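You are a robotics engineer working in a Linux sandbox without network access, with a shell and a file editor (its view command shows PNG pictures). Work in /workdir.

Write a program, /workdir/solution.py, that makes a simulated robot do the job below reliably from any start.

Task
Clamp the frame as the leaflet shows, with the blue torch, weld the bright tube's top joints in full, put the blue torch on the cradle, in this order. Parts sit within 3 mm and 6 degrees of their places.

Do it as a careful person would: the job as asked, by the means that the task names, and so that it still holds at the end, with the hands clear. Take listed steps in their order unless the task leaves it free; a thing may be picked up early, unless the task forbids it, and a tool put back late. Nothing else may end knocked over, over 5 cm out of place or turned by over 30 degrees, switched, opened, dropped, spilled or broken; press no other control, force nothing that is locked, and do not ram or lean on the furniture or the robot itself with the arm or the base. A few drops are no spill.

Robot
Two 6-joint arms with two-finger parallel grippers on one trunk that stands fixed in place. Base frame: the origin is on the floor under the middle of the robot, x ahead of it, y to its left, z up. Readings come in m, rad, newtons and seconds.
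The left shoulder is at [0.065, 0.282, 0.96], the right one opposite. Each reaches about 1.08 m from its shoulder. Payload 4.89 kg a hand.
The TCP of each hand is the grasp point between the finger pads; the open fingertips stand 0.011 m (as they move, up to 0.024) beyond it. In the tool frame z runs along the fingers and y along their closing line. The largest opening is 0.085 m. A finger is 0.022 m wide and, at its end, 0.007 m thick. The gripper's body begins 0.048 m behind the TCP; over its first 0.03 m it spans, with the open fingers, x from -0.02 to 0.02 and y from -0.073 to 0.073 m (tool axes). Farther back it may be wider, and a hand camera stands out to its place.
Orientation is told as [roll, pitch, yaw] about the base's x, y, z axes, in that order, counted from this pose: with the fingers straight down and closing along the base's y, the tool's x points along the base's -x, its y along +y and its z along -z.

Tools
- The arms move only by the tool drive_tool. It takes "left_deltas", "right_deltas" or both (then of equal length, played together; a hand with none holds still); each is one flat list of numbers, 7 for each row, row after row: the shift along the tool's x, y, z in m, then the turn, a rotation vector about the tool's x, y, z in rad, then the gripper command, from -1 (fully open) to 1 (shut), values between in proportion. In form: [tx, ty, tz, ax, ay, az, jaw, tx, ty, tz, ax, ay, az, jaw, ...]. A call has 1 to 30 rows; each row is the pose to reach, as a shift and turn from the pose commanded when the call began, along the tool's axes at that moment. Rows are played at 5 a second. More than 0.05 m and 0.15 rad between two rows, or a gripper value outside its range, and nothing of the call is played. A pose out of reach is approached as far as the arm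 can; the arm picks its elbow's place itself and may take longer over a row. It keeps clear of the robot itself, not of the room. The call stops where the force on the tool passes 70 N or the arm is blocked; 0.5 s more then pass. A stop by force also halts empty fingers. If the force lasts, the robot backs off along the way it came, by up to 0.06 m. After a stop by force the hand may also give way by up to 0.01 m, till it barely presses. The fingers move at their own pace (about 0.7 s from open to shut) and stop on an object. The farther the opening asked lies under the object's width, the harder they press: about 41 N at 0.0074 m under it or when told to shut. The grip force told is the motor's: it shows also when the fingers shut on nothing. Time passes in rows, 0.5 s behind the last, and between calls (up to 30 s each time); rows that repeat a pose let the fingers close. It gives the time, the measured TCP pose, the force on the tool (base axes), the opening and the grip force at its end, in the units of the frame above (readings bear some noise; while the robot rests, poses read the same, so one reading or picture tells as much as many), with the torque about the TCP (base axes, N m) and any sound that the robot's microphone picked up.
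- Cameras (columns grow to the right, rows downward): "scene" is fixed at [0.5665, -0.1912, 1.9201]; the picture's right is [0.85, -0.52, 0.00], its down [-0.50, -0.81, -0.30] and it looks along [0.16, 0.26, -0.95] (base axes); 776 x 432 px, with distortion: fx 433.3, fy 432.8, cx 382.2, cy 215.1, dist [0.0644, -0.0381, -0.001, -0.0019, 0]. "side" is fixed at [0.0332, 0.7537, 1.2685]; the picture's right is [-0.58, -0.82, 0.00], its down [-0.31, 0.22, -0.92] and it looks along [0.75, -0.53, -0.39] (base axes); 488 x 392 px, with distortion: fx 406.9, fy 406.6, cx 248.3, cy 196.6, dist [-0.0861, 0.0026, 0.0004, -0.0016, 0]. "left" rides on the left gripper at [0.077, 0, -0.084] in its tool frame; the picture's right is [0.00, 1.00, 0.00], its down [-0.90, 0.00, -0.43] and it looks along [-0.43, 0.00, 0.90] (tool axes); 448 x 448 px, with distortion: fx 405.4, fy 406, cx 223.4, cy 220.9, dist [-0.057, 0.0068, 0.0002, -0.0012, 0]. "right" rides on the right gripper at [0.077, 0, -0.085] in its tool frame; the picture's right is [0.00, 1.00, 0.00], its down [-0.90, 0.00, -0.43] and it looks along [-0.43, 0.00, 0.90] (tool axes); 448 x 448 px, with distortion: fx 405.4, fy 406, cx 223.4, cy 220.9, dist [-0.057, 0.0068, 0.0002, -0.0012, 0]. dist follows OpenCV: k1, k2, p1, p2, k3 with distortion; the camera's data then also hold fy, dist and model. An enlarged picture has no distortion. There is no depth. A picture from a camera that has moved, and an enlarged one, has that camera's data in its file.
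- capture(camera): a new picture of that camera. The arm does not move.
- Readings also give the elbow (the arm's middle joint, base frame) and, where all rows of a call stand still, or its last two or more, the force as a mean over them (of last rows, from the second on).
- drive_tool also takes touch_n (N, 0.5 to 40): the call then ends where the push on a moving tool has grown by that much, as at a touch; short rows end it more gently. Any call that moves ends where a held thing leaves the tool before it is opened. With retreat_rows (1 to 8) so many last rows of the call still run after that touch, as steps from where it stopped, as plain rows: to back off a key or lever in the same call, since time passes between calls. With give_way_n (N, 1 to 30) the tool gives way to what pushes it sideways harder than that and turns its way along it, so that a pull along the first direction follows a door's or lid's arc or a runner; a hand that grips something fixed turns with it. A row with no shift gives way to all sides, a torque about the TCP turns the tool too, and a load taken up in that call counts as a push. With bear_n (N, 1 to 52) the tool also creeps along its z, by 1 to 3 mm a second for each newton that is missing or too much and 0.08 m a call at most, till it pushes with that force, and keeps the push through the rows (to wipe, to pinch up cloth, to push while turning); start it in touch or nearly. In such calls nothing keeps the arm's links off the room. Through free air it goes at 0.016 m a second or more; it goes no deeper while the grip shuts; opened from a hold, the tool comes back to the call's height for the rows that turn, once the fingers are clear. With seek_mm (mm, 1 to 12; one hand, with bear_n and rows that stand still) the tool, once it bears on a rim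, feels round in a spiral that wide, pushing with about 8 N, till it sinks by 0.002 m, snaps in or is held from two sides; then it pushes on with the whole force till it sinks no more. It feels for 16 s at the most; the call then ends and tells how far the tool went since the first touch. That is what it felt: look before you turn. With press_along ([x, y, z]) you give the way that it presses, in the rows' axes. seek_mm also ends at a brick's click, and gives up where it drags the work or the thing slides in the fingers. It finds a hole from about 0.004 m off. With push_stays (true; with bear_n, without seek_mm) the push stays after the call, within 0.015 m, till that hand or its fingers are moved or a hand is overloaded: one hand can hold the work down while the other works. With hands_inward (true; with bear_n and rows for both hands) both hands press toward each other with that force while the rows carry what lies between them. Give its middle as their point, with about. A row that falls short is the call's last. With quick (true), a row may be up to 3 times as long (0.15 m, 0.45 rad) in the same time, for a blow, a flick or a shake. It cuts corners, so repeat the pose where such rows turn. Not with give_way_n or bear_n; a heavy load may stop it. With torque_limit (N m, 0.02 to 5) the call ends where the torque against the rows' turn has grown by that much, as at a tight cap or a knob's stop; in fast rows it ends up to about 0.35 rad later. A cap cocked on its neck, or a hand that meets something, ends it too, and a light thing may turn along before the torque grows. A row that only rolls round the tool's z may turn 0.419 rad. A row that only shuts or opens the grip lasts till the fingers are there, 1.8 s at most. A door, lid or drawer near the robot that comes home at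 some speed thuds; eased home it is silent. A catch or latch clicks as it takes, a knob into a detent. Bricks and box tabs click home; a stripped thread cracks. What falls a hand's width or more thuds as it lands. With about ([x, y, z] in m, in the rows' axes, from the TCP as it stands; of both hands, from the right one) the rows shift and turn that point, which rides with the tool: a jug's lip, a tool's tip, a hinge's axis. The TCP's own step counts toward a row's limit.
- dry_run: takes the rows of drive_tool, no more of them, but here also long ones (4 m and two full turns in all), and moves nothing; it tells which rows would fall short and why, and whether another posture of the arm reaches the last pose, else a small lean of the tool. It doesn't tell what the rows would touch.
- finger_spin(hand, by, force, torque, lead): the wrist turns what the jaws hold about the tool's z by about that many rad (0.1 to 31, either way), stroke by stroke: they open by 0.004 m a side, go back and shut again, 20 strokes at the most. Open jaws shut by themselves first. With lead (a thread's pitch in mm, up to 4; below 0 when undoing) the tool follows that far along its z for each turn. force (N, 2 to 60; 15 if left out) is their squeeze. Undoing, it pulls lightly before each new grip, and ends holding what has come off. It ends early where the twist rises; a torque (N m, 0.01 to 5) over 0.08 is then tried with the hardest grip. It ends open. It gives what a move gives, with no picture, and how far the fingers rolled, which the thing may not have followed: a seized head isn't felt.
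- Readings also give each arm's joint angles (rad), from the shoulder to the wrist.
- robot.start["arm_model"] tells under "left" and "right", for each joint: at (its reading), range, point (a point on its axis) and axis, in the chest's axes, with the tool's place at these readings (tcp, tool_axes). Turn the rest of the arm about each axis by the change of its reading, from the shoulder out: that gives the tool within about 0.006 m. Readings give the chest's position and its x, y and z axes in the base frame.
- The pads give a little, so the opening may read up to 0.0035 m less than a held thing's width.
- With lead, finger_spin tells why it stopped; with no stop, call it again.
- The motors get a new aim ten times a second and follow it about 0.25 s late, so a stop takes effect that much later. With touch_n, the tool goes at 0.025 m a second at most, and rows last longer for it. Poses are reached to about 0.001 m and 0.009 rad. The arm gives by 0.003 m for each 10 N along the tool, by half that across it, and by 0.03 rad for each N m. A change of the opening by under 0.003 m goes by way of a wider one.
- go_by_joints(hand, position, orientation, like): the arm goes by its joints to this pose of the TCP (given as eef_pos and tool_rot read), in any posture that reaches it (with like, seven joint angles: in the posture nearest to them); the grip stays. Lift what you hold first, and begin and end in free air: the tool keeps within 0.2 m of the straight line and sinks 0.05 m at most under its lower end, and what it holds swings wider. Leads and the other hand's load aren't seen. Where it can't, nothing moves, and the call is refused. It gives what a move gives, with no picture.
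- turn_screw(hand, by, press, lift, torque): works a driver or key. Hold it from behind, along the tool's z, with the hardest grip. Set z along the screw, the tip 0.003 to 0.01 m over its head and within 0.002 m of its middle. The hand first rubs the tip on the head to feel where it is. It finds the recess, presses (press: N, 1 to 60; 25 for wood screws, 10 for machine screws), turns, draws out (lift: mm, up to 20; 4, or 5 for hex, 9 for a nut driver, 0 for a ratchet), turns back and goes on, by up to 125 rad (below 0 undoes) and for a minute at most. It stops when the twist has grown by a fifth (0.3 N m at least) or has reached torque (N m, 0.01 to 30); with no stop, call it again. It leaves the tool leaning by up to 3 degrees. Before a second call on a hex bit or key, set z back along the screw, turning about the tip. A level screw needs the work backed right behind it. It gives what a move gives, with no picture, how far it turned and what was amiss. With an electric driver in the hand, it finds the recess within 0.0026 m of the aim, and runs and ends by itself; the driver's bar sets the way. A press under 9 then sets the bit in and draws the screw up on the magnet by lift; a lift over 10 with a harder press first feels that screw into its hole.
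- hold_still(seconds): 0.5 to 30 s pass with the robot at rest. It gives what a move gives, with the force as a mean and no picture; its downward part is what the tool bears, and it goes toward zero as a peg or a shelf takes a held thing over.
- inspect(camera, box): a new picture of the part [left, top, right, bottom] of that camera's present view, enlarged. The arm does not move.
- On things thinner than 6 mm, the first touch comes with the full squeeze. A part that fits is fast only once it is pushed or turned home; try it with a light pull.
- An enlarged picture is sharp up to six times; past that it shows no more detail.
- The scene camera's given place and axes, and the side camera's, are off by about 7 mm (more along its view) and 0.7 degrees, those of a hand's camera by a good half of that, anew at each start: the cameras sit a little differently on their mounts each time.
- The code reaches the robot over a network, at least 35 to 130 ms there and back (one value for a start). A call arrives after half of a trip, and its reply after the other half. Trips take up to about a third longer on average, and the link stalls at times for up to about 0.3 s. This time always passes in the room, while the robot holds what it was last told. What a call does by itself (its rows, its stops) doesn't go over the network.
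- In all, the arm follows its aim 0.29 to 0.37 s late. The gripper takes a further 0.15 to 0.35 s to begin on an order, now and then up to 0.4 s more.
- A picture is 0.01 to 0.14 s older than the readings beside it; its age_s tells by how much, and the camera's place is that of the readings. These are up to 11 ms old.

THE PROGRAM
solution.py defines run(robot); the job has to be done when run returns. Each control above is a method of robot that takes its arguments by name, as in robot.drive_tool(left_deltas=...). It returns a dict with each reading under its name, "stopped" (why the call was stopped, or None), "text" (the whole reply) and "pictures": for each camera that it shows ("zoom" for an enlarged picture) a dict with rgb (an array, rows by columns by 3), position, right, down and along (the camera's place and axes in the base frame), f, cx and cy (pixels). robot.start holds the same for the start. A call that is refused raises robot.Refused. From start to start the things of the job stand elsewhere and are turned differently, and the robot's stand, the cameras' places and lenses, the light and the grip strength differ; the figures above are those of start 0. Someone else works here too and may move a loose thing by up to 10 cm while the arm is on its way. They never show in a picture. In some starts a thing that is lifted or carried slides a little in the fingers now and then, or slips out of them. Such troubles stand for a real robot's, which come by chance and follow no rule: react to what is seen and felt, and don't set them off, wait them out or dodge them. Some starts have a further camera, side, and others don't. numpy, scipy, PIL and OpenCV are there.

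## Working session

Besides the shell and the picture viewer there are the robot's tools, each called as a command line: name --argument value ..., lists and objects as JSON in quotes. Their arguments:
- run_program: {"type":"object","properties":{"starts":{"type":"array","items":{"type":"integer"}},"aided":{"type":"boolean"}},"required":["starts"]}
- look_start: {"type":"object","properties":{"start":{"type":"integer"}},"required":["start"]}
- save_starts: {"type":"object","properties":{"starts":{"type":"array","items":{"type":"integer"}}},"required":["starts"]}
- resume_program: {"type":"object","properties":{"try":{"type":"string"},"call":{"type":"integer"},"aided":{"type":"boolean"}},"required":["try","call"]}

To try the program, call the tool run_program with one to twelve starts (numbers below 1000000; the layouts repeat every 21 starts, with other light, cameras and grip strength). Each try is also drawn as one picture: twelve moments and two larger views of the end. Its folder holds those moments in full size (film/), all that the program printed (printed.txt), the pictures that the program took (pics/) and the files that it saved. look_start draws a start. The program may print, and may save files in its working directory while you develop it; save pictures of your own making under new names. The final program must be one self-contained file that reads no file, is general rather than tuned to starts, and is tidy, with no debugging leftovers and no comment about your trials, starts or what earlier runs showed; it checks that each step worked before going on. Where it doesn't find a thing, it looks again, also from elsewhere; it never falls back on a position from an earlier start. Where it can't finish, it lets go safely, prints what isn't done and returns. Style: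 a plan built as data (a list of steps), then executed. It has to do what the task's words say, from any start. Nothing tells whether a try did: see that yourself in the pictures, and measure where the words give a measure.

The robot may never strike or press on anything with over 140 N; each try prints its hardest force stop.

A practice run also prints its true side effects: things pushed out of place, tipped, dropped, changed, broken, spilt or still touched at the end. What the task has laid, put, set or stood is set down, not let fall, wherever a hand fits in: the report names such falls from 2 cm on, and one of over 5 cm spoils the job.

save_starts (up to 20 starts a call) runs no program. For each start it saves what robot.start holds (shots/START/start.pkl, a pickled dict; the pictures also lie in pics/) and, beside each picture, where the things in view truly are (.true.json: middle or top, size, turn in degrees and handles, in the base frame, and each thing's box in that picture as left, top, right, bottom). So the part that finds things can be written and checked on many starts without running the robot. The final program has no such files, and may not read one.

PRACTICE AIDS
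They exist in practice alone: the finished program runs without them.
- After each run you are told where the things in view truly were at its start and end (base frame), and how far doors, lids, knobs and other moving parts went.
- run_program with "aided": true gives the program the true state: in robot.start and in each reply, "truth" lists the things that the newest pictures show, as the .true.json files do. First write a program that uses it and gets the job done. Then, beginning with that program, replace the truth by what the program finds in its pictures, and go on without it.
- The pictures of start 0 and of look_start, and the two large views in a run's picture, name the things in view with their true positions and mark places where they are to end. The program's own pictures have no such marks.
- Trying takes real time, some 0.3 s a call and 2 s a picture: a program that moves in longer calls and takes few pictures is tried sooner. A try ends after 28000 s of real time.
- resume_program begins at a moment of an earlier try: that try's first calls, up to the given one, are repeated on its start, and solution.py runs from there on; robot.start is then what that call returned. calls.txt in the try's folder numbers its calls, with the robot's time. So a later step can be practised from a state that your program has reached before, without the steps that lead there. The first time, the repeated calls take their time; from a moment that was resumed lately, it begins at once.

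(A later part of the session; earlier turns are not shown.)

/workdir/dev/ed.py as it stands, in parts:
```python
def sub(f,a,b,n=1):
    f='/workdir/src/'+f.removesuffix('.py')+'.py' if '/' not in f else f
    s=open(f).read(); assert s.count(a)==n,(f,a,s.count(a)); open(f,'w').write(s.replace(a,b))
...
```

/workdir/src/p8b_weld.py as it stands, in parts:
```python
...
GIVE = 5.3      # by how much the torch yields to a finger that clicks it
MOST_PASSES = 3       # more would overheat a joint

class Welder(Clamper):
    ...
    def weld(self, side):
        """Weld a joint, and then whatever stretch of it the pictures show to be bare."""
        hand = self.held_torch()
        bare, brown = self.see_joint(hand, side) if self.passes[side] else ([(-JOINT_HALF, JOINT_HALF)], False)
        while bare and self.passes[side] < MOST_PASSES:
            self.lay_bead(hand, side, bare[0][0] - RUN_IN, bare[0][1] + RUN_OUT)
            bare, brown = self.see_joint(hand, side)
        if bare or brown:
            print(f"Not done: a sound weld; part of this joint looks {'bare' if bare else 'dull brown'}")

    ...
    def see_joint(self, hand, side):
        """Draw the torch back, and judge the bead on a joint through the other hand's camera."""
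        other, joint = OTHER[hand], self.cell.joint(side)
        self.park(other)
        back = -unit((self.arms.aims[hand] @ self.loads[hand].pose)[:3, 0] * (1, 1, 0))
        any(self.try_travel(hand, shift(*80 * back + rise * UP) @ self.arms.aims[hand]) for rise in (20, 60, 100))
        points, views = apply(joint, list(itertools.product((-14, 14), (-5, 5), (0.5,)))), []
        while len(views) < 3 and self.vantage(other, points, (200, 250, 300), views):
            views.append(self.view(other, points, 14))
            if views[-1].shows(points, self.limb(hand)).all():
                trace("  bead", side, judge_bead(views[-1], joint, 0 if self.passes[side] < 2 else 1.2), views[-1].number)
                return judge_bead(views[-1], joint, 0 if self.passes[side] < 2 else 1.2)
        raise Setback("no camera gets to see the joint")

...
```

View /workdir/m1.png

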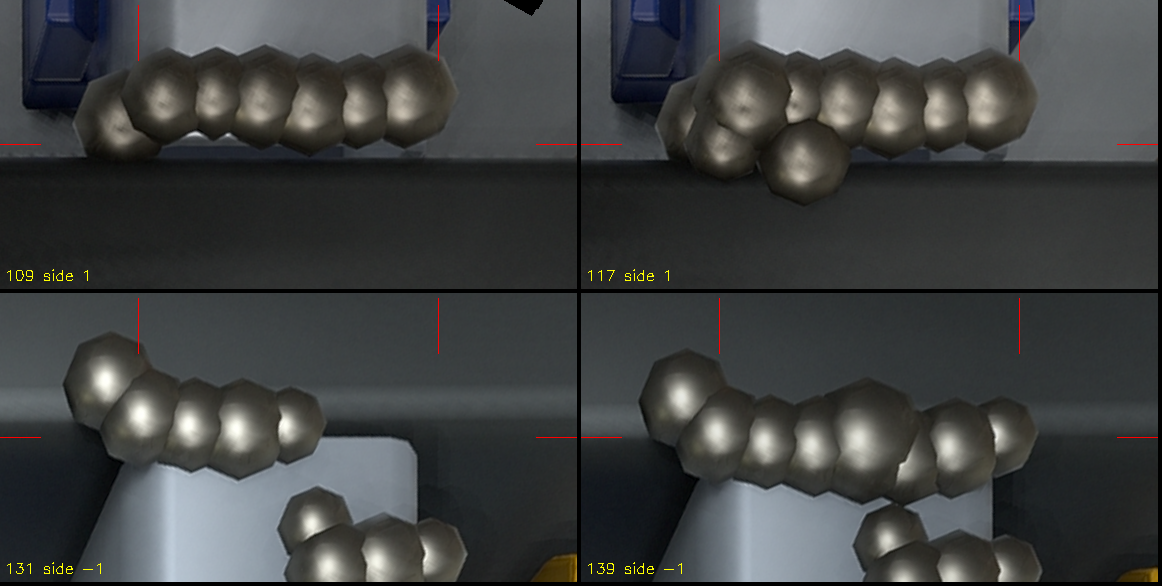

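```bash
cd /workdir && cat > /tmp/e.py <<'EOF'
exec(open('dev/ed.py').read())
sub('src/p8b_weld.py','MOST_PASSES = 3       # more would overheat a joint','BEAD_PLAYS = (0.0, 1.2, 1.2)        # how far the bead may stay off the seam after each pass; more passes would overheat it',1)
sub('src/p8b_weld.py','< MOST_PASSES:','< len(BEAD_PLAYS):',1)
sub('src/p8b_weld.py','0 if self.passes[side] < 2 else 1.2','BEAD_PLAYS[self.passes[side] - 1]',2)
EOF
python3 /tmp/e.py; cat src/p5_robot.py src/p6_move.py src/p8_fit.py src/p8a_clamp.py src/p99_plan.py
```

```text
# ------------------------------------------------------------------------------------------- robot

ROWS = 30      # the most that a call takes


class Arms:
    """The robot's arms, in mm and degrees.

    Rows count from the pose last commanded. A loaded tool hangs a little off that pose, and this sag is made up for;
    so a hand's aim, where the tool is meant to be, is the commanded pose with the sag.
    """

    def __init__(self, robot):
        self.robot, self.readings = robot, robot.start
        self.asked = dict.fromkeys(HANDS, FULL_OPENING)
        self.paces = dict.fromkeys(HANDS, 0.0)      # the length of the latest rows that moved
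        self.clicks = 0
        self._anchor()

    def _anchor(self):
        """At the start, and after any stop, both hands are commanded to where they are."""
        self.aims = {hand: self.tool(hand) for hand in HANDS}
        self.sags = {hand: np.eye(4) for hand in HANDS}

    def tool(self, hand):
        pose = shift(*1000 * np.array(self.readings[hand + "_eef_pos"]))
        pose[:3, :3] = Rotation.from_euler("xyz", self.readings[hand + "_tool_rot"]).as_matrix() * (-1, 1, -1)
        return pose

    def shoulder(self, hand):
        return 1000 * np.add(self.readings["chest position"], self.robot.start["arm_model"][hand]["point"][0])

    def force(self, hand):
        return np.array(self.readings[hand + "_ft_force"])

    def opening(self, hand):
        return 1000 * self.readings[hand + "_opening"]

    def drive(self, tracks, **options):
        """Play a pose for each row and hand. Tells whether a touch ended it; any other stop is a setback."""
        while any(tracks.values()):
            count = min(self._rows_for_a_call(hand, track) for hand, track in tracks.items())
            rows = {hand + "_deltas": [float(value) for pose in track[:count] for value in self._row(hand, pose)]
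                    for hand, track in tracks.items()}
            self.readings = self.robot.drive_tool(**rows, **options)
            self.clicks += (self.readings.get("heard") or "").count("click")
            stop = self.readings["stopped"] or ("out of reach" in self.readings["text"] and "out of reach")
            if stop:
                self._anchor()
                if "as much as was asked" in stop:
                    return True
                raise Setback(stop)
            for hand, track in tracks.items():
                self._follow(hand, track[:count])
            tracks = {hand: track[count:] for hand, track in tracks.items()}
        return False

    def _rows_for_a_call(self, hand, track):
        """Rows give their turn from the call's start, so a call stays under half a turn."""
        return len(list(itertools.takewhile(lambda pose: apart(self.aims[hand], pose)[1] < 165, track[:ROWS])))

    def _row(self, hand, pose):
        six = untwist(self.sags[hand] @ inv(self.aims[hand]) @ pose @ inv(self.sags[hand]))
        return *six[:3] / 1000, *np.radians(six[3:]), 1 - 2 * self.asked[hand] / FULL_OPENING

    def _follow(self, hand, track):
        """Note a hand's new aim. What a free tool is off it counts as sag, less so after a fast move, which scatters."""
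        aim, force = track[-1], self.force(hand)
        steps = [step for a, b in zip([self.aims[hand], *track], track) if (step := norm(untwist(inv(a) @ b))) > 0.05]
        for step in steps:
            self.paces[hand] = (self.paces[hand] + step) / 2
        telling = bool(steps) and norm(force[:2]) < 2.5 and force[2] < 2
        shares = telling * np.repeat([0.5 / (1 + (self.paces[hand] / 8) ** 2), 0.6], 3)
        trace(*(("   off aim", hand, untwist(inv(aim) @ self.tool(hand)), untwist(self.sags[hand]), self.force(hand), round(self.paces[hand], 1), self.readings["t"]) if steps and apart(aim, self.tool(hand))[0] > 1.8 + self.paces[hand] / 10 else ()))
        more = twist(shares * untwist(inv(aim) @ self.tool(hand)))
        self.aims[hand], self.sags[hand] = aim @ more, self.sags[hand] @ more

    def glide(self, hand, stops, step=15.0, **options):
        """Go through poses in straight lines, pausing at each."""
        legs = [straight(a, b, step, step / 3) for a, b in zip([self.aims[hand], *stops], stops)]
        return self.drive({hand: [pose for leg in legs for pose in leg + leg[-1:]]}, **options)

    def grip(self, hand, opening):
        self.asked[hand] = float(np.clip(opening, 0, FULL_OPENING))
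        self.drive({hand: [self.aims[hand]] * 3})


class Cameras:
    """The hands' cameras and the one overhead, with their mounts as far as they are calibrated."""

    def __init__(self, robot, arms):
        self.robot, self.arms = robot, arms
        self.lenses = {name: robot.start["pictures"][name] for name in (*HANDS, "scene")}
        given = {name: frame(1000 * np.array(lens["position"]), lens["along"], lens["right"])
                 for name, lens in self.lenses.items()}
        self.mounts = {name: inv(self.carrier(name)) @ pose for name, pose in given.items()}

    def carrier(self, name):
        return self.arms.tool(name) if name in HANDS else np.eye(4)

    def view(self, name, body, points=None, margin=0.0):
        """A new picture, enlarged so that it just holds the points with a margin round them."""
        lens, pose = self.lenses[name], self.carrier(name) @ self.mounts[name]
        size = np.array(np.shape(lens["rgb"])[1::-1])
        middle, half = size / 2, size / 2
        if points is not None:
            local = apply(inv(pose), points)
            depths = np.maximum(local[:, 2:], 20)
            pixels = lens["f"] * local[:, :2] / depths + (lens["cx"], lens["cy"])
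            half = size * np.clip(((np.ptp(pixels, axis=0) / 2 + margin * lens["f"] / depths.mean()) / size).max(), 1 / 12, 0.5)
            middle = np.clip((pixels.min(0) + pixels.max(0)) / 2, half, size - half)
        window = np.r_[middle - half, middle + half].round().astype(int).tolist()
        return View(self.robot.inspect(camera=name, box=window)["pictures"]["zoom"], pose, body)


# ------------------------------------------------------------------------------- moving and looking

class Mover:
    """Moves the hands through the cell, clear of all that is known to be in it, and points their cameras."""

    def __init__(self, robot):
        self.arms = Arms(robot)
        self.cameras = Cameras(robot, self.arms)
        self.cell = Cell({hand: self.arms.shoulder(hand) for hand in HANDS})
        self.loads = dict.fromkeys(HANDS)

    def riding(self, hand):
        """The boxes of a hand and of its load, in the tool frame."""
        boxes, load = hand_boxes(np.clip(self.arms.opening(hand), 0, FULL_OPENING)), self.loads[hand]
        return boxes if load is None else np.concatenate([boxes, load.boxes()])

    def limb(self, hand):
        tool = self.arms.tool(hand)
        return np.concatenate([tool @ self.riding(hand), self.cell.posture(hand, tool).boxes()])

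    def obstacles(self, hand, but=None):
        return np.concatenate([self.cell.obstacles(but), grown(self.limb(OTHER[hand]), 4)])

    def try_travel(self, hand, goal):
        """Go to a tool pose by a free way, if there is one."""
        cell, start, load = self.cell, self.arms.aims[hand], self.loads[hand]
        boxes, obstacles = self.riding(hand), self.obstacles(hand)
        way_out, way_in = ([end, *(cell.way_out(hand, end, boxes, obstacles, or_stay=True) or [])] for end in (start, goal))
        way = cell.route(hand, way_out[-1], way_in[-1], boxes, obstacles, load and load.pose)
        if way is None:
            return False
        self.arms.glide(hand, way_out[1:])
        track = []
        for a, b in zip(way, way[1:]):
            roomy = cell.room(hand, cell.leg(hand, a, b, 20), boxes, obstacles, -5).min() > 11
            leg = cell.leg(hand, a, b, 22 if not roomy else 32 if load else 44)
            track += [*leg, leg[-1], leg[-1]]
        self.arms.drive({hand: track[:-1]})
        self.arms.glide(hand, way_in[-2::-1] if way_in[1:] else [], 10)
        return True

    def travel(self, hand, goal):
        if not self.try_travel(hand, goal):
            raise Setback(f"no free way for the {hand} hand")

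    def parking(self, hand):
        return frame(self.cell.shoulders[hand] + (340, SIDE[hand] * 130, 90), -UP, (-1, 0, 0))

    def park(self, *hands):
        """Take hands out of the way of the work and of the camera overhead; tells whether any had to move."""
        away = [hand for hand in hands if apart(self.arms.aims[hand], self.parking(hand))[0] > 10]
        for hand in [hand for hand in away if not self.try_travel(hand, self.parking(hand))]:
            self.travel(hand, self.parking(hand))
        return bool(away)

    def view(self, camera, points=None, margin=0.0):
        tools = {hand: self.arms.tool(hand) for hand in HANDS}
        body = [np.concatenate([tool @ hand_boxes(self.arms.opening(hand)), self.cell.posture(hand, tool).boxes()])
                for hand, tool in tools.items()]
        return self.cameras.view(camera, np.concatenate(body), points, margin)

    def vantage(self, hand, points, distances, earlier=(), but=None, roll=None):
        """Bring a hand's camera to where it sees the points from another side than the earlier views did."""
        mount, target, start = self.cameras.mounts[hand], points.mean(0), self.arms.aims[hand]
        blockers = np.concatenate([self.cell.obstacles(but), self.limb(OTHER[hand])])
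        blockers = blockers[~inside(points, blockers).any(1)]
        tools, costs = self.cell.viewpoints(hand, mount, points, distances, self.riding(hand), self.obstacles(hand), blockers)
        for view in earlier:
            cosines = unit((tools @ mount)[:, :3, 3] - target) @ unit(view.eye - target)
            costs += np.maximum(45 - np.degrees(np.arccos(cosines.clip(-1, 1))), 0) / 7
        rolls = self.cell.posture(hand, tools).roll
        costs += norm(tools[:, :3, 3] - start[:3, 3], axis=1) / 500
        costs += np.abs(rolls - self.cell.posture(hand, start).roll) / 200 if roll is None else np.abs(rolls - roll) / 20
        return any(self.try_travel(hand, tool) for tool in tools[np.argsort(costs)[:6]])


# ------------------------------------------------------------------------------- loading the fixture

IN_THE_PADS = ((4, 0.5, 4, 0.7, 6, 0.7), (10, 0.5, 8, 0.7, 14, 0.7))      # a held part's slack, firm and slid, in the tool's axes


class Fitter(Surveyor):
    """Takes the loose parts and seats them."""

    def seat(self, kind, place):
        """Bring a part to its place, by way of the table where no one grasp does it."""
        cell, goal = self.cell, self.cell.bench @ place
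        for _ in range(5):
            if any(np.allclose(part.pose, goal) for part in cell.fitted):
                return
            self.survey()
            parts = sorted((part for part in cell.loose if part.kind is kind), key=lambda part: cell.effort(part, goal))
            if not parts:
                raise Setback(f"no loose {kind.name} is in sight")
            for part in parts:
                self.examine(part)
                if self.accept(part, goal):
                    return
                transfer = cell.next_transfer(part, part.pose, goal)
                if transfer:
                    break
            else:
                self.slide_free(parts, goal)
                continue
            trace("  transfer", transfer.hand, "final" if transfer.final else "stage", round(transfer.cost, 1), transfer.width, transfer.opening, untwist(transfer.grasp))
            self.pick(part, transfer)
            part = self.put(transfer.hand, transfer.target, transfer.final)
            if transfer.final and self.check(part, goal):
                return
        raise Setback(f"the {kind.name} does not get to its place")

    def check_frame(self, seats):
        """Look at the fitted bars once more, and seat again any that has been pushed from its place."""
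        self.park(*HANDS)
        for part in [part for part in self.cell.fitted if part.kind is not NEST]:
            if self.has_moved(part, self.view("scene", part.corners(), 25)):
                self.cell.fitted.remove(part)
                self.cell.loose.append(Part(part.kind, part.pose, 2.0))
        for kind, place in seats:
            self.seat(kind, place)

    def accept(self, part, goal):
        """Count a part as fitted if it sits in its place."""
        if not any(np.all(np.less(apart(part.pose @ symmetry, goal), (2.2, 4))) for symmetry in part.kind.symmetries):
            return False
        self.cell.loose.remove(part)
        self.cell.fitted.append(Part(part.kind, goal))
        return True

    def check(self, part, goal):
        views = [self.view(hand, part.corners(), 20) for hand in HANDS if norm(self.arms.aims[hand][:3, 3] - part.centre) < 450]
        found = fit(views, part.kind.shape, goal, self.blockers(part), (1.5, 1.5, 1.5, 0.2, 1, 1), goal)
        trace("  check", round(found.support, 2), round(found.length), untwist(inv(part.pose) @ found.pose))
        part.pose = found.pose
        return found.support > 0.45 and self.accept(part, goal)

    def slide_free(self, parts, goal):
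        """Drag or push one of the parts over the table to where a hand can lift it."""
        cell, arms = self.cell, self.arms
        for part in parts:
            slide = cell.slide(part, goal)
            if slide:
                hand, opening, way_in, tools, end = slide
                trace("  slide", hand, opening, untwist(inv(cell.bench) @ part.pose), untwist(inv(cell.bench) @ end), untwist(inv(part.pose) @ way_in[-1]))
                self.approach(hand, opening, way_in, part)
                cell.loose.remove(part)
                arms.grip(hand, 0)
                blocked = arms.drive({hand: tools + tools[-1:]}, touch_n=20)
                trace("  slid over", blocked, arms.opening(hand), arms.force(hand))
                arms.grip(hand, opening)
                arms.glide(hand, [shift(*4 * unit((tools[0] - tools[-1])[:3, 3])) @ arms.aims[hand]])
                cell.loose.append(Part(part.kind, part.pose if blocked else end, 3.0))
                if blocked:
                    raise Setback(f"the {part.kind.name} does not slide")
                return
        raise Setback(f"no hand can take a {parts[0].kind.name}")

    def approach(self, hand, opening, way_in, part=None):
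        """Go in gently; where it is for a loose part, after a last look that this is still there."""
        self.park(OTHER[hand])
        self.arms.grip(hand, opening)
        self.travel(hand, way_in[0])
        if part and self.has_moved(part, self.view(hand, part.corners(), 15)):
            self.cell.loose.remove(part)
            raise Setback(f"the {part.kind.name} has moved")
        if self.arms.glide(hand, way_in[1:], 5, touch_n=8):
            self.arms.glide(hand, way_in[:1], 8)
            raise Setback("the hand met something on its way in")

    def pick(self, part, transfer):
        hand, arms = transfer.hand, self.arms
        way_in, way_out = self.cell.pick_ways(part, transfer)
        self.approach(hand, transfer.opening, [*way_in, transfer.source @ transfer.grasp], part)
        arms.grip(hand, 0)
        trace("  grip", arms.opening(hand), arms.force(hand), arms.readings[hand + "_wrist_torque"], untwist(inv(transfer.source @ transfer.grasp) @ arms.tool(hand)))
        self.cell.loose.remove(part)
        if not -3.5 < arms.opening(hand) - transfer.width < 4:
            arms.grip(hand, transfer.opening)
            arms.glide(hand, way_in[::-1])
            raise Setback(f"the fingers did not close well on the {part.kind.name}")
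        self.loads[hand] = Part(part.kind, inv(transfer.grasp))
        if arms.glide(hand, way_out[:1], 4, touch_n=25):
            raise Setback(f"the {part.kind.name} does not come up")
        arms.glide(hand, way_out[1:])

    def measure_load(self, hand, helped):
        """See how a part sits in the fingers, with the other hand's camera too if it is to be helped."""
        load = self.loads[hand]
        for slack in IN_THE_PADS:
            held = Part(load.kind, self.arms.tool(hand) @ load.pose)
            views = [self.view(hand, held.corners(), 15)]
            if helped and self.vantage(OTHER[hand], held.corners(), load.kind.ranges, views):
                views.append(self.view(OTHER[hand], held.corners(), 35))
            tool = self.arms.tool(hand)
            near, far = (method(views, load.kind.shape, held.pose, self.blockers(), slack, tool) for method in (fit, search))
            found = far if far.support > near.support + (0.03 if views[1:] else 0.12) else near
            trace("  load", len(views), round(found.support, 2), round(found.length), untwist(inv(tool) @ found.pose @ inv(load.pose)), found.spread)
            if found.support > 0.42:
                load.pose = inv(tool) @ found.pose
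                if load.kind is TORCH:      # flat pads hold it midway between them and square to their closing line
                    load.pose = frame(*(load.pose[:3, column] * (1, 0, 1) for column in (3, 2, 0)))
                return
        raise Setback(f"the {load.kind.name} is not seen in the fingers")

    def hover(self, hand, target):
        """Hold the load over a target; tells whether that can be done as it sits in the fingers."""
        tool = target @ inv(self.loads[hand].pose)
        way = self.cell.place_way(hand, tool, self.riding(hand), self.obstacles(hand), 0.0)
        if way is None:
            return self.park(OTHER[hand]) and self.hover(hand, target)
        if np.any(np.greater(apart(self.arms.aims[hand], way[-1]), (14, 12))):
            if not self.try_travel(hand, way[0]):
                return False
            way = way[1:]
        if way:
            self.arms.glide(hand, way[-1:] if len(way) > 2 else way)
        return True

    def put(self, hand, target, precisely):
        """Set the load down at the target and let go of it."""
        arms, load = self.arms, self.loads[hand]
        for _ in range(3):
            if not self.hover(hand, target):
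                break
            self.measure_load(hand, precisely or load.kind is not NEST)
            if not self.hover(hand, target):
                break
            tool = target @ inv(load.pose)
            if self.lower(hand, tool, load.kind.entry) < (1.5 if precisely and load.kind is not TORCH else 5):
                return self.release(hand)
            arms.glide(hand, [shift(z=HOVER) @ tool])
        raise Setback(f"the {load.kind.name} cannot be put in its place as it is held")

    def lower(self, hand, tool, entry):
        """Go down till the load bears, and tell how far short of the tool pose that is."""
        arms = self.arms
        arms.glide(hand, [shift(z=entry) @ tool], 6)
        trace("  above", untwist(arms.tool(hand) @ inv(tool))[3:], arms.tool(hand)[:3, 3] - tool[:3, 3], arms.force(hand))
        touched = arms.glide(hand, [shift(z=-6) @ tool], 3, touch_n=9)
        trace("  lowered", touched, untwist(arms.tool(hand) @ inv(tool))[3:], arms.tool(hand)[:3, 3] - tool[:3, 3], arms.force(hand), arms.readings[hand + "_wrist_torque"])
        if not touched:
            arms.glide(hand, [arms.tool(hand)])
        return arms.tool(hand)[2, 3] - tool[2, 3]

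    def release(self, hand):
        arms, load = self.arms, self.loads[hand]
        part = Part(load.kind, arms.tool(hand) @ load.pose, 0.5)
        self.loads[hand] = None
        self.cell.loose.append(part)
        arms.grip(hand, arms.opening(hand) + RELEASE_PLAY)
        arms.glide(hand, [shift(z=HOVER) @ arms.aims[hand]], 8)
        return part

    def put_aside(self, hand):
        """Set the load down at a free place that suits the way it is held."""
        cell, load = self.cell, self.loads[hand]
        self.park(OTHER[hand])
        for rest in load.kind.rests:
            places, room = cell.resting_places(load, rest)
            places = np.concatenate([places @ symmetry for symmetry in load.kind.symmetries])
            tools = places @ inv(load.pose)
            costs = (cell.ease(hand, tools) - np.tile(room, len(load.kind.symmetries)) / 25
                     + norm(tools[:, :3, 3] - self.arms.aims[hand][:3, 3], axis=1) / 300
                     + np.abs(cell.posture(hand, tools).roll) / 200)
            for index in np.argsort(costs)[:60:5]:
                if np.isfinite(costs[index]) and self.hover(hand, shift(z=8) @ places[index]):
                    self.lower(hand, shift(z=-8) @ tools[index], HOVER)
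                    self.release(hand)
                    return
        raise Setback(f"no place to put the {load.kind.name} down")

    def free_hands(self):
        """Forget a load that has slipped out, and put down one that an earlier attempt left in a hand; keep the torch."""
        for hand, load in self.loads.items():
            if load and self.arms.opening(hand) < 2:
                self.loads[hand] = None
            elif load and load.kind is not TORCH:
                self.put_aside(hand)


# ------------------------------------------------------------------------------------------- clamps

class Clamper(Fitter):
    """Shuts the toggle clamps."""

    def see_lever(self, side):
        """Measure how far a lever leans by the middle of its red handle, from overhead or else from close by."""
        cell, leans = self.cell, np.arange(LEVER_SHUT - 8, LEVER_OPEN + 8, 0.5)
        swing = np.array([apply(cell.bench @ lever_pose(side, lean), LEVER_HANDLE) for lean in leans])
        self.park(*HANDS)
        for camera in ("scene", *HANDS):
            if camera == "scene" or self.vantage(camera, swing[::10], (300, 360)):
                view = self.view(camera, swing, 45)
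                scale = view.pixel_size(swing.mean(0))
                for pixels in patches(view.image, RED)[:3]:
                    misses = norm(view.project(swing) - pixels.mean(0), axis=1) * scale
                    trace("   lever", side, camera, len(pixels) * scale ** 2, misses.min(), leans[misses.argmin()])
                    if len(pixels) * scale ** 2 > 120 and misses.min() < 7:
                        cell.levers[side] = leans[misses.argmin()]
                        return cell.levers[side]
        raise Setback("the lever is not in sight")

    def clamp(self, side):
        """Take a lever by its handle and swing it over till it is seen to stay upright; it clicks as it latches."""
        cell, arms, clicks = self.cell, self.arms, self.arms.clicks
        for _ in range(3):
            lean = self.see_lever(side)
            if lean < LEVER_SHUT + (12 if arms.clicks > clicks else 4):
                cell.levers[side] = LEVER_SHUT
                return
            way = cell.lever_way(side)
            if way is None:
                raise Setback("no hand can swing the lever")
            hand, grasp, way_in = way
            self.approach(hand, LEVER_OPENING, way_in)
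            arms.grip(hand, 0)
            trace("  lever grip", hand, untwist(grasp), arms.opening(hand), arms.force(hand))
            try:
                swing = [cell.bench @ lever_pose(side, passing) @ grasp for passing in np.linspace(lean, LEVER_SHUT - 2.5, 28)]
                arms.drive({hand: swing[1:] + swing[-1:] * 2}, touch_n=40)
                trace("  swung", arms.force(hand), arms.clicks)
            finally:
                cell.levers[side] = -untwist(inv(cell.bench @ lever_pose(side, 0)) @ arms.tool(hand) @ inv(grasp))[3]
                arms.grip(hand, LEVER_OPENING)
        raise Setback("the clamp does not stay shut")


# -------------------------------------------------------------------------------------------- plan

LOADING = [
    ("seat the far left nest", Fitter.seat, NEST, shift(75, 75)),
    ("seat the far right nest", Fitter.seat, NEST, shift(75, -75)),
    ("seat the near left nest", Fitter.seat, NEST, shift(-75, 75) @ turn("z", 180)),
    ("seat the near right nest", Fitter.seat, NEST, shift(-75, -75) @ turn("z", 180)),
    ("lay the right beam in its nests", Fitter.seat, BEAM, shift(0, -75, 18.5)),
    ("lay the left beam in its nests", Fitter.seat, BEAM, shift(0, 75, 18.5)),
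    ("lay the bright tube in its saddles", Fitter.seat, TUBE, shift(TUBE_X, 0, 18.5) @ turn("z", 90)),
]
PLAN = [
    ("find the fixture", Surveyor.find_fixture),
    *LOADING,
    ("check the frame", Fitter.check_frame, [step[2:] for step in LOADING]),
    ("shut the right clamp", Clamper.clamp, -1),
    ("shut the left clamp", Clamper.clamp, 1),
    ("find the joints", Welder.find_joints),
    ("take the torch", Welder.take_torch),
    ("weld the left joint", Welder.weld, 1),
    ("weld the right joint", Welder.weld, -1),
    ("lay the torch on its cradle", Welder.put_torch_back),
]
ATTEMPTS = 6


def carry_out(job, title, action, *arguments):
    """Try a step till it works; tells whether it did."""
    for _ in range(ATTEMPTS):
        try:
            job.free_hands()
            action(job, *arguments)
            return True
        except (Setback, job.arms.robot.Refused) as setback:
            print(f"{title}: {setback}")
    return False


def run(robot):
    job = Welder(robot)
    for number, step in enumerate(PLAN):
        if not carry_out(job, *step):
            carry_out(job, "let go", Welder.let_go)
            print("Not done: " + "; ".join(title for title, *_ in PLAN[number:]))
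            return
```

```bash
cd /workdir && cut -c1-190 runs/037_start76/trace.txt | head -150
```

```text
== 0 find the fixture   call 0 view 0 t 0 real 0
leaflet 1.0 [231. 240. -32.   0.   0.  -7.]
cradle scene 0.74 [  78.1  -373.44   59.      0.      0.     92.48] [  79.51 -370.     58.99    0.05    0.01   89.94]
calibration 9 0.11 [845.06   0.06 771.75   0.     0.     0.11] {'left': array([  4.52,  -1.12, -13.86,  -0.49,  -0.21,  -0.19]), 'right': array([-0.82, -0.62, -4.35, -0.21,  0.08,  0.43]), '
cradle scene 0.76 [  78.46 -373.65   59.      0.      0.     92.82] [  79.86 -369.9    59.      0.03    0.01   90.03]
== 1 seat the far left nest   call 27 view 15 t 58 real 100
   unmoved torch 0.87 534 [-0.35  0.02 -0.01 -0.12  0.18 -0.02]
   nest [-133.2  -378.55  -11.  ] 0.81 0.87 1.12
   nest [-203.94  199.44  -11.  ] 0.8 0.73 1.12
   nest [ -97.08 -249.1   -11.  ] 0.79 0.82 1.02
   nest [  17.32 -235.56  -11.  ] 0.66 0.69 0.57
   tube [-102.94  337.29  -19.5 ] 0.82 0.76 385
   tube [-107.46   14.05   12.5 ] 0.63 0.39 339
   beam [ 48.97 428.76 -19.5 ] 0.86 0.93 519
   beam [ 54.89 281.92 -19.5 ] 0.84 0.92 459
   beam [ 54.89 281.92 -19.5 ] 0.84 0.92 459
   examine nest 0.76 1229 [ 0.98 -0.05  0.48 -0.3  -0.34 -0.09] [-129.77 -380.41  -20.91]
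  transfer right stage 0.6 36.2 52.2 [  0.01   0.    26.94   0.   170.     0.  ]
   unmoved nest 0.93 623 [-0.07 -0.33 -0.28 -0.17 -0.24 -0.01]
  grip 35.9 [ 0.5  0.3 -1.5] [0.02, 0.02, -0.01] [ 0.52 -0.47 -0.01  0.08 -0.17 -0.3 ]
  load 1 0.83 617 [-0.94 -0.1   0.26  0.2  -0.01 -0.08] [0.2  0.05 0.25 0.34 0.36 0.16]
  above [ 0.18 -0.2  -0.28] [ 0.69 -0.24 16.21] [-0.1 -0.4 -2.3]
  lowered True [-0.32 -0.09 -0.31] [-0.01  1.06 -0.09] [ 0.8  0.3 -0.2] [-0.03, -0.04, -0.01]
   unmoved torch 0.88 534 [-0.34  0.03 -0.02 -0.13  0.16 -0.01]
   unmoved nest 0.73 557 [ 0.03 -0.06 -0.11  0.05 -0.08  0.02]
   unmoved nest 0.82 614 [-0.02  0.05 -0.09  0.25  0.    0.04]
   unmoved nest 0.7 372 [ 0.05 -0.22 -0.04 -0.36 -0.31  0.19]
   unmoved tube 0.86 385 [-0.02  0.13 -0.1  -2.07  0.32 -0.17]
   unmoved beam 0.93 519 [-0.02  0.   -0.02  0.16  0.19  0.02]
   unmoved beam 0.93 459 [-0.   -0.   -0.02  1.08  0.15  0.  ]
   unmoved nest 0.75 653 [-0.1   0.28 -0.22  0.85 -0.59 -0.16]
   examine nest 0.0 0 [  9.23 -30.54 -47.16  30.95  23.45  72.63] [ -4.83 -29.95 -36.06]
   examine nest 1.0 2 [  7.45 -22.05 -46.2   37.7   34.13  -2.01] [ -6.57 -21.44 -35.14]
   examine nest 0.88 1151 [ 0.62 -0.79 -0.16 -2.7  -0.61  0.41] [ -94.19 -252.4   -21.5 ]
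  transfer left stage 1.9 36.2 52.2 [   8.88    0.     26.16 -177.27   -0.     31.26]
   unmoved nest 0.93 542 [-0.52  0.59  0.15  0.3   0.19 -0.17]
  grip 36.3 [-0.7 -0.2 -0.5] [-0.02, 0.03, -0.02] [-0.7  -1.34 -0.38 -0.04  0.25 -0.02]
  load 1 0.89 529 [ 0.22  0.1   1.27  0.92 -0.51 -0.21] [0.21 0.05 0.27 0.32 0.25 0.18]
  above [-0.18 -0.22  0.22] [-0.73  0.56 16.71] [-0.8  0.2 -1.8]
  lowered True [-0.07  0.01  0.2 ] [ 0.47 -1.24 -0.09] [ 0.9  0.1 -0.3] [-0.03, -0.05, -0.05]
   unmoved torch 0.87 534 [-0.34  0.04 -0.   -0.1   0.19 -0.04]
   unmoved nest 0.73 557 [ 0.03 -0.06 -0.11  0.04 -0.1   0.02]
   unmoved nest 0.67 367 [ 0.04 -0.01 -0.03 -0.52 -0.28 -0.28]
   unmoved tube 0.86 385 [-0.03  0.15 -0.1  -2.04  0.32 -0.2 ]
   unmoved beam 0.93 519 [-0.02  0.02 -0.02  0.24  0.19  0.03]
   unmoved beam 0.93 459 [-0.01 -0.   -0.02  1.07  0.14  0.01]
   unmoved nest 0.71 614 [ 0.96  0.17 -0.15  0.02  0.27  0.07]
   examine nest 0.84 1190 [ 0.86  0.03  0.28 -0.11  0.01  0.03] [-150.4   278.73  -20.81]
  transfer left final 1.3 36.2 52.2 [ -0.51   0.    29.89 179.32   0.    15.69]
   unmoved nest 0.91 591 [-0.29  0.14 -0.5   0.06  0.12 -0.06]
  grip 36.3 [ 0.2 -1.1  0.7] [-0.02, 0.01, -0.03] [-0.34 -0.68 -0.12 -0.11  0.08  0.18]
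  load 2 0.76 873 [ 0.16  0.23  0.4  -0.37 -0.14 -0.33] [0.06 0.05 0.07 0.24 0.22 0.16]
  above [-0.14 -0.06 -0.18] [ 0.92 -0.33 16.99] [ 0.5 -0.7 -1.4]
  lowered True [-0.42 -0.06 -0.17] [0.32 0.07 9.39] [ 0.2  0.  -0.5] [0.0, 0.02, -0.01]
  load 2 0.75 858 [-0.04 -0.41 -0.46  0.21  0.18  0.01] [0.06 0.05 0.08 0.27 0.24 0.16]
  above [ 0.18  0.05 -0.08] [ 0.3   0.28 16.33] [ 0.1  0.4 -0.9]
  lowered True [-0.15 -0.06 -0.14] [ 0.2  -0.12  0.63] [-0.5  1.  -0.4] [-0.07, -0.03, 0.01]
  check 0.8 994 [-0.06  0.   -0.57 -0.01 -0.05  0.  ]
== 2 seat the far right nest   call 113 view 43 t 279 real 586
   unmoved torch 0.87 534 [-0.33  0.03 -0.01 -0.12  0.18 -0.02]
   unmoved nest 0.73 557 [-0.02 -0.06 -0.1   0.05 -0.03  0.01]
   unmoved nest 0.67 367 [ 0.04 -0.02 -0.03 -0.57 -0.27 -0.25]
   unmoved tube 0.86 385 [-0.02  0.13 -0.1  -2.07  0.32 -0.17]
   unmoved beam 0.93 519 [-0.03  0.01 -0.02  0.2   0.19  0.02]
   unmoved beam 0.93 459 [-0.01 -0.   -0.02  1.07  0.14  0.01]
   examine nest 0.81 1104 [-0.63 -0.41  0.22  1.9   1.94  1.3 ] [   6.1  -229.62  -21.03]
  transfer right stage 0.9 36.2 52.2 [  15.99    0.     26.94   -0.   -170.     -0.  ]
   unmoved nest 0.94 603 [ 0.   -0.05 -0.21 -0.15 -0.64 -0.05]
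  grip 36.3 [-0.2 -0.1  0.2] [-0.02, 0.03, -0.02] [-0.09 -1.54  0.1   0.14 -0.03 -0.09]
   off aim right [ 0.28  3.91  0.75 -0.31 -0.32  0.12] [-0.18 -0.48 -0.48  0.32  0.07 -0.19] [ 0.2  0.4 -2.5] 19.2 335.1
  load 1 0.93 604 [ 0.38 -0.52  0.01 -0.79 -1.05 -0.04] [0.14 0.05 0.21 0.35 0.56 0.19]
   off aim right [-0.33  3.    0.53 -0.2   0.07  0.18] [-0.16 -0.19 -0.43  0.14 -0.12 -0.12] [-0.5 -0.1 -0.2] 10.4 337.0
  above [-0.05 -0.17 -0.22] [-0.51  0.39 16.68] [-0.5  0.6 -1.2]
  lowered True [-0.05 -0.17 -0.22] [ 0.09  0.39 -0.12] [0.1 0.7 0.5] [-0.04, 0.0, 0.0]
   unmoved torch 0.87 534 [-0.35  0.01 -0.01 -0.14  0.21 -0.07]
   unmoved nest 0.73 557 [-0.02 -0.06 -0.1   0.05 -0.02  0.01]
   unmoved tube 0.86 385 [ 0.03  0.17 -0.11 -2.14  0.4  -0.26]
   unmoved beam 0.93 519 [-0.03  0.01 -0.02  0.19  0.18  0.02]
   unmoved beam 0.93 459 [-0.01 -0.   -0.02  1.07  0.14  0.01]
   unmoved nest 0.89 653 [ 0.18  1.07 -0.03  0.32 -0.33 -0.01]
   examine nest 0.83 1238 [-0.22 -0.    0.17 -0.05 -0.09 -0.03] [ -49.77 -359.42  -20.97]
  transfer right final 1.5 36.2 52.2 [ -0.51   0.    29.89 179.32   0.    15.69]
   unmoved nest 0.95 591 [-0.04  0.53 -0.27 -0.05  0.18  0.12]
  grip 36.0 [0.7 1.  2.6] [-0.01, 0.01, -0.01] [ 0.05 -0.07  0.49  0.   -0.06 -0.06]
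  load 2 0.71 825 [-0.17 -0.57 -1.06  0.34  0.56  0.03] [0.07 0.05 0.09 0.27 0.27 0.16]
  above [-0.23 -0.19 -0.09] [-0.64 -0.23 17.07] [ 0.1 -0.1 -1.6]
  lowered True [ 0.34 -0.19  0.01] [ 0.16 -0.13  0.77] [ 0.1  0.5 -0.1] [0.07, -0.05, 0.01]
  check 0.73 968 [-0.41 -0.41 -0.18 -0.18  0.43  0.01]
== 3 seat the near left nest   call 163 view 60 t 399 real 801
   unmoved torch 0.87 534 [-0.34  0.03 -0.01 -0.13  0.19 -0.06]
   unmoved nest 0.73 557 [ 0.03 -0.07 -0.1   0.03 -0.09  0.02]
   unmoved tube 0.86 385 [-0.02  0.13 -0.1  -2.07  0.32 -0.17]
   unmoved beam 0.93 519 [-0.02  0.01 -0.02  0.2   0.19  0.02]
   unmoved beam 0.93 459 [-0.    0.   -0.02  1.07  0.14  0.  ]
   examine nest 0.83 1164 [-0.49 -1.34 -1.23 -0.5  -0.48 -0.23] [-197.69  197.15  -21.31]
  transfer left final 3.1 36.2 45.2 [  3.    0.   36.2   0.  180.    0. ]
   unmoved nest 0.89 623 [ 0.37 -0.15  0.27  0.54 -0.2  -0.15]
  grip 35.9 [ 0.6 -0.3 -0.1] [-0.01, 0.01, -0.02] [ 0.1   0.61 -0.2  -0.09  0.06 -0.09]
  load 2 0.71 1062 [-0.04 -0.15  0.06  0.3  -0.22  0.08] [0.08 0.04 0.08 0.29 0.22 0.14]
   off aim right [-5.6   1.4  -4.    0.12 -0.23  0.29] [-0.15 -0.39  0.12  0.03  0.2  -0.16] [-0.2 -0.3 -0.1] 42.7 467.7
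  above [-0.11  0.33  0.3 ] [ 1.14 -0.06 15.69] [ 0.2 -0.2 -0.7]
  lowered True [-0.22 -0.18 -0.22] [-0.66  0.04  0.29] [ 0.9  0.4 -0.1] [0.01, 0.02, 0.06]
  check 0.85 623 [ 0.58  0.09 -0.88 -0.2  -0.9   0.15]
== 4 seat the near right nest   call 195 view 69 t 476 real 925
   unmoved torch 0.87 534 [-0.34  0.03 -0.   -0.11  0.2  -0.06]
   unmoved tube 0.86 385 [-0.02  0.12 -0.1  -2.07  0.32 -0.17]
   unmoved beam 0.93 519 [-0.02  0.02 -0.02  0.23  0.18  0.03]
   unmoved beam 0.93 459 [-0.01 -0.   -0.02  1.06  0.14  0.  ]
   examine nest 0.0 0 [ -1.66 -27.75  -2.08 -37.45 -33.96   2.26] [-15.04 -42.64 -51.15]
   examine nest 0.0 0 [  -9.88  -23.2    14.54 -158.77   25.88  -18.19] [-12.51 -49.9  -33.67]
seat the near right nest: the nest is not where it was seen
   unmoved torch 0.87 534 [-0.32  0.02 -0.02 -0.13  0.17 -0.03]
   unmoved tube 0.86 385 [ 0.03  0.16 -0.11 -2.14  0.4  -0.26]
   unmoved beam 0.93 519 [-0.02  0.02 -0.02  0.23  0.19  0.02]
   unmoved beam 0.93 459 [-0.01 -0.   -0.02  1.08  0.14  0.  ]
   nest [-44.46 -74.87  21.  ] 0.83 0.83 1.1
   examine nest 0.75 1152 [-0.37  0.95 -0.95 -0.26  0.92  0.59] [-49.33 -79.32  11.1 ]
  transfer left final 4.2 36.2 45.2 [ -7.    0.   36.2   0.  180.    0. ]
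   unmoved nest 0.85 623 [ 0.79  0.16 -0.26  0.23 -0.74 -0.03]
  grip 35.9 [-0.9  0.7  0.1] [-0.02, -0.02, 0.01] [-0.13  0.78 -1.87  0.1  -0.15  0.03]
  load 2 0.75 1068 [ 0.15 -0.28  1.84 -0.47 -1.08 -0.07] [0.09 0.04 0.09 0.3  0.24 0.14]
  above [-0.3   0.16 -0.14] [-0.23 -0.74 16.11] [-0.5  0.2 -0.8]
  lowered True [-0.07  0.39 -0.13] [ 0.27 -0.04 -0.09] [ 1.2  0.2 -0.5] [0.03, 0.01, -0.02]
  check 0.87 623 [ 0.66  0.02 -0.75 -0.04 -0.23  0.15]
== 5 lay the right beam in its nests   call 235 view 83 t 585 real 1107
   unmoved torch 0.87 534 [-0.33  0.03 -0.01 -0.14  0.19 -0.05]
   unmoved tube 0.86 385 [-0.02  0.13 -0.1  -2.07  0.32 -0.17]
   unmoved beam 0.93 519 [-0.02  0.02 -0.02  0.23  0.18  0.02]
   unmoved beam 0.93 459 [-0.01 -0.   -0.02  1.07  0.14  0.01]
   examine beam 0.77 831 [ 0.23 -0.65  0.13 -0.01 -0.02  0.02] [ 55.4  281.46 -19.37]
  transfer left stage 0.2 25.0 41.0 [-12.     0.    18.13 180.     0.     0.  ]
  grip 25.1 [0.4 0.3 0.2] [0.04, -0.15, -0.03] [ 0.37  0.15 -0.8   0.01  0.1  -0.13]
  load 2 0.82 478 [ 0.02 -0.58  0.96  0.56 -0.15  0.01] [0.15 0.13 0.23 0.62 0.21 0.13]
  above [-0.24 -0.13 -0.1 ] [ 0.26  0.45 17.16] [ 0.5  0.5 -3. ]
  lowered True [-0.12 -0.08 -0.1 ] [-0.34 -0.65 -0.04] [-0.3  0.2 -1.9] [-0.01, 0.05, -0.03]
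   unmoved torch 0.87 534 [-0.33  0.03 -0.01 -0.11  0.19 -0.05]
   unmoved tube 0.86 385 [ 0.03  0.17 -0.11 -2.14  0.4  -0.26]
   unmoved beam 0.92 519 [-0.04  0.08 -0.02  0.46  0.16 -0.01]
   unmoved beam 0.92 519 [ 0.3  -0.83 -0.04 -0.56  0.43 -0.09]
   examine beam 0.73 915 [ 0.34 -0.48 -0.08 -0.    0.02  0.04] [-13.97  -1.18  12.39]
  transfer right final 1.7 25.0 41.0 [-12.     0.    24.13 180.     0.     0.  ]
   unmoved beam 0.92 343 [-0.04  0.14 -0.59 -0.07  0.03 -0.02]
  grip 24.8 [ 0.  -0.1 -0.3] [-0.02, -0.13, -0.04] [ 0.83  0.7  -0.94  0.3   0.06 -0.16]
  load 2 0.77 679 [-1.4  -0.46  0.03  0.26 -0.09  0.16] [0.11 0.1  0.12 0.64 0.1  0.09]
  above [-0.08  0.14 -0.09] [ 1.5   0.16 18.99] [-0.3  0.  -2.1]
  lowered True [-0.14  0.14 -0.15] [1.   0.36 0.69] [-0.4  0.4 -2.7] [0.0, -0.04, -0.05]
  check 0.8 649 [   0.54   -0.5    -0.5     0.05   -0.18 -179.97]
== 6 lay the left beam in its nests   call 294 view 101 t 730 real 1418
   unmoved torch 0.87 534 [-0.34  0.02 -0.01 -0.16  0.18 -0.05]
   unmoved tube 0.86 385 [-0.02  0.13 -0.1  -2.07  0.32 -0.17]
```

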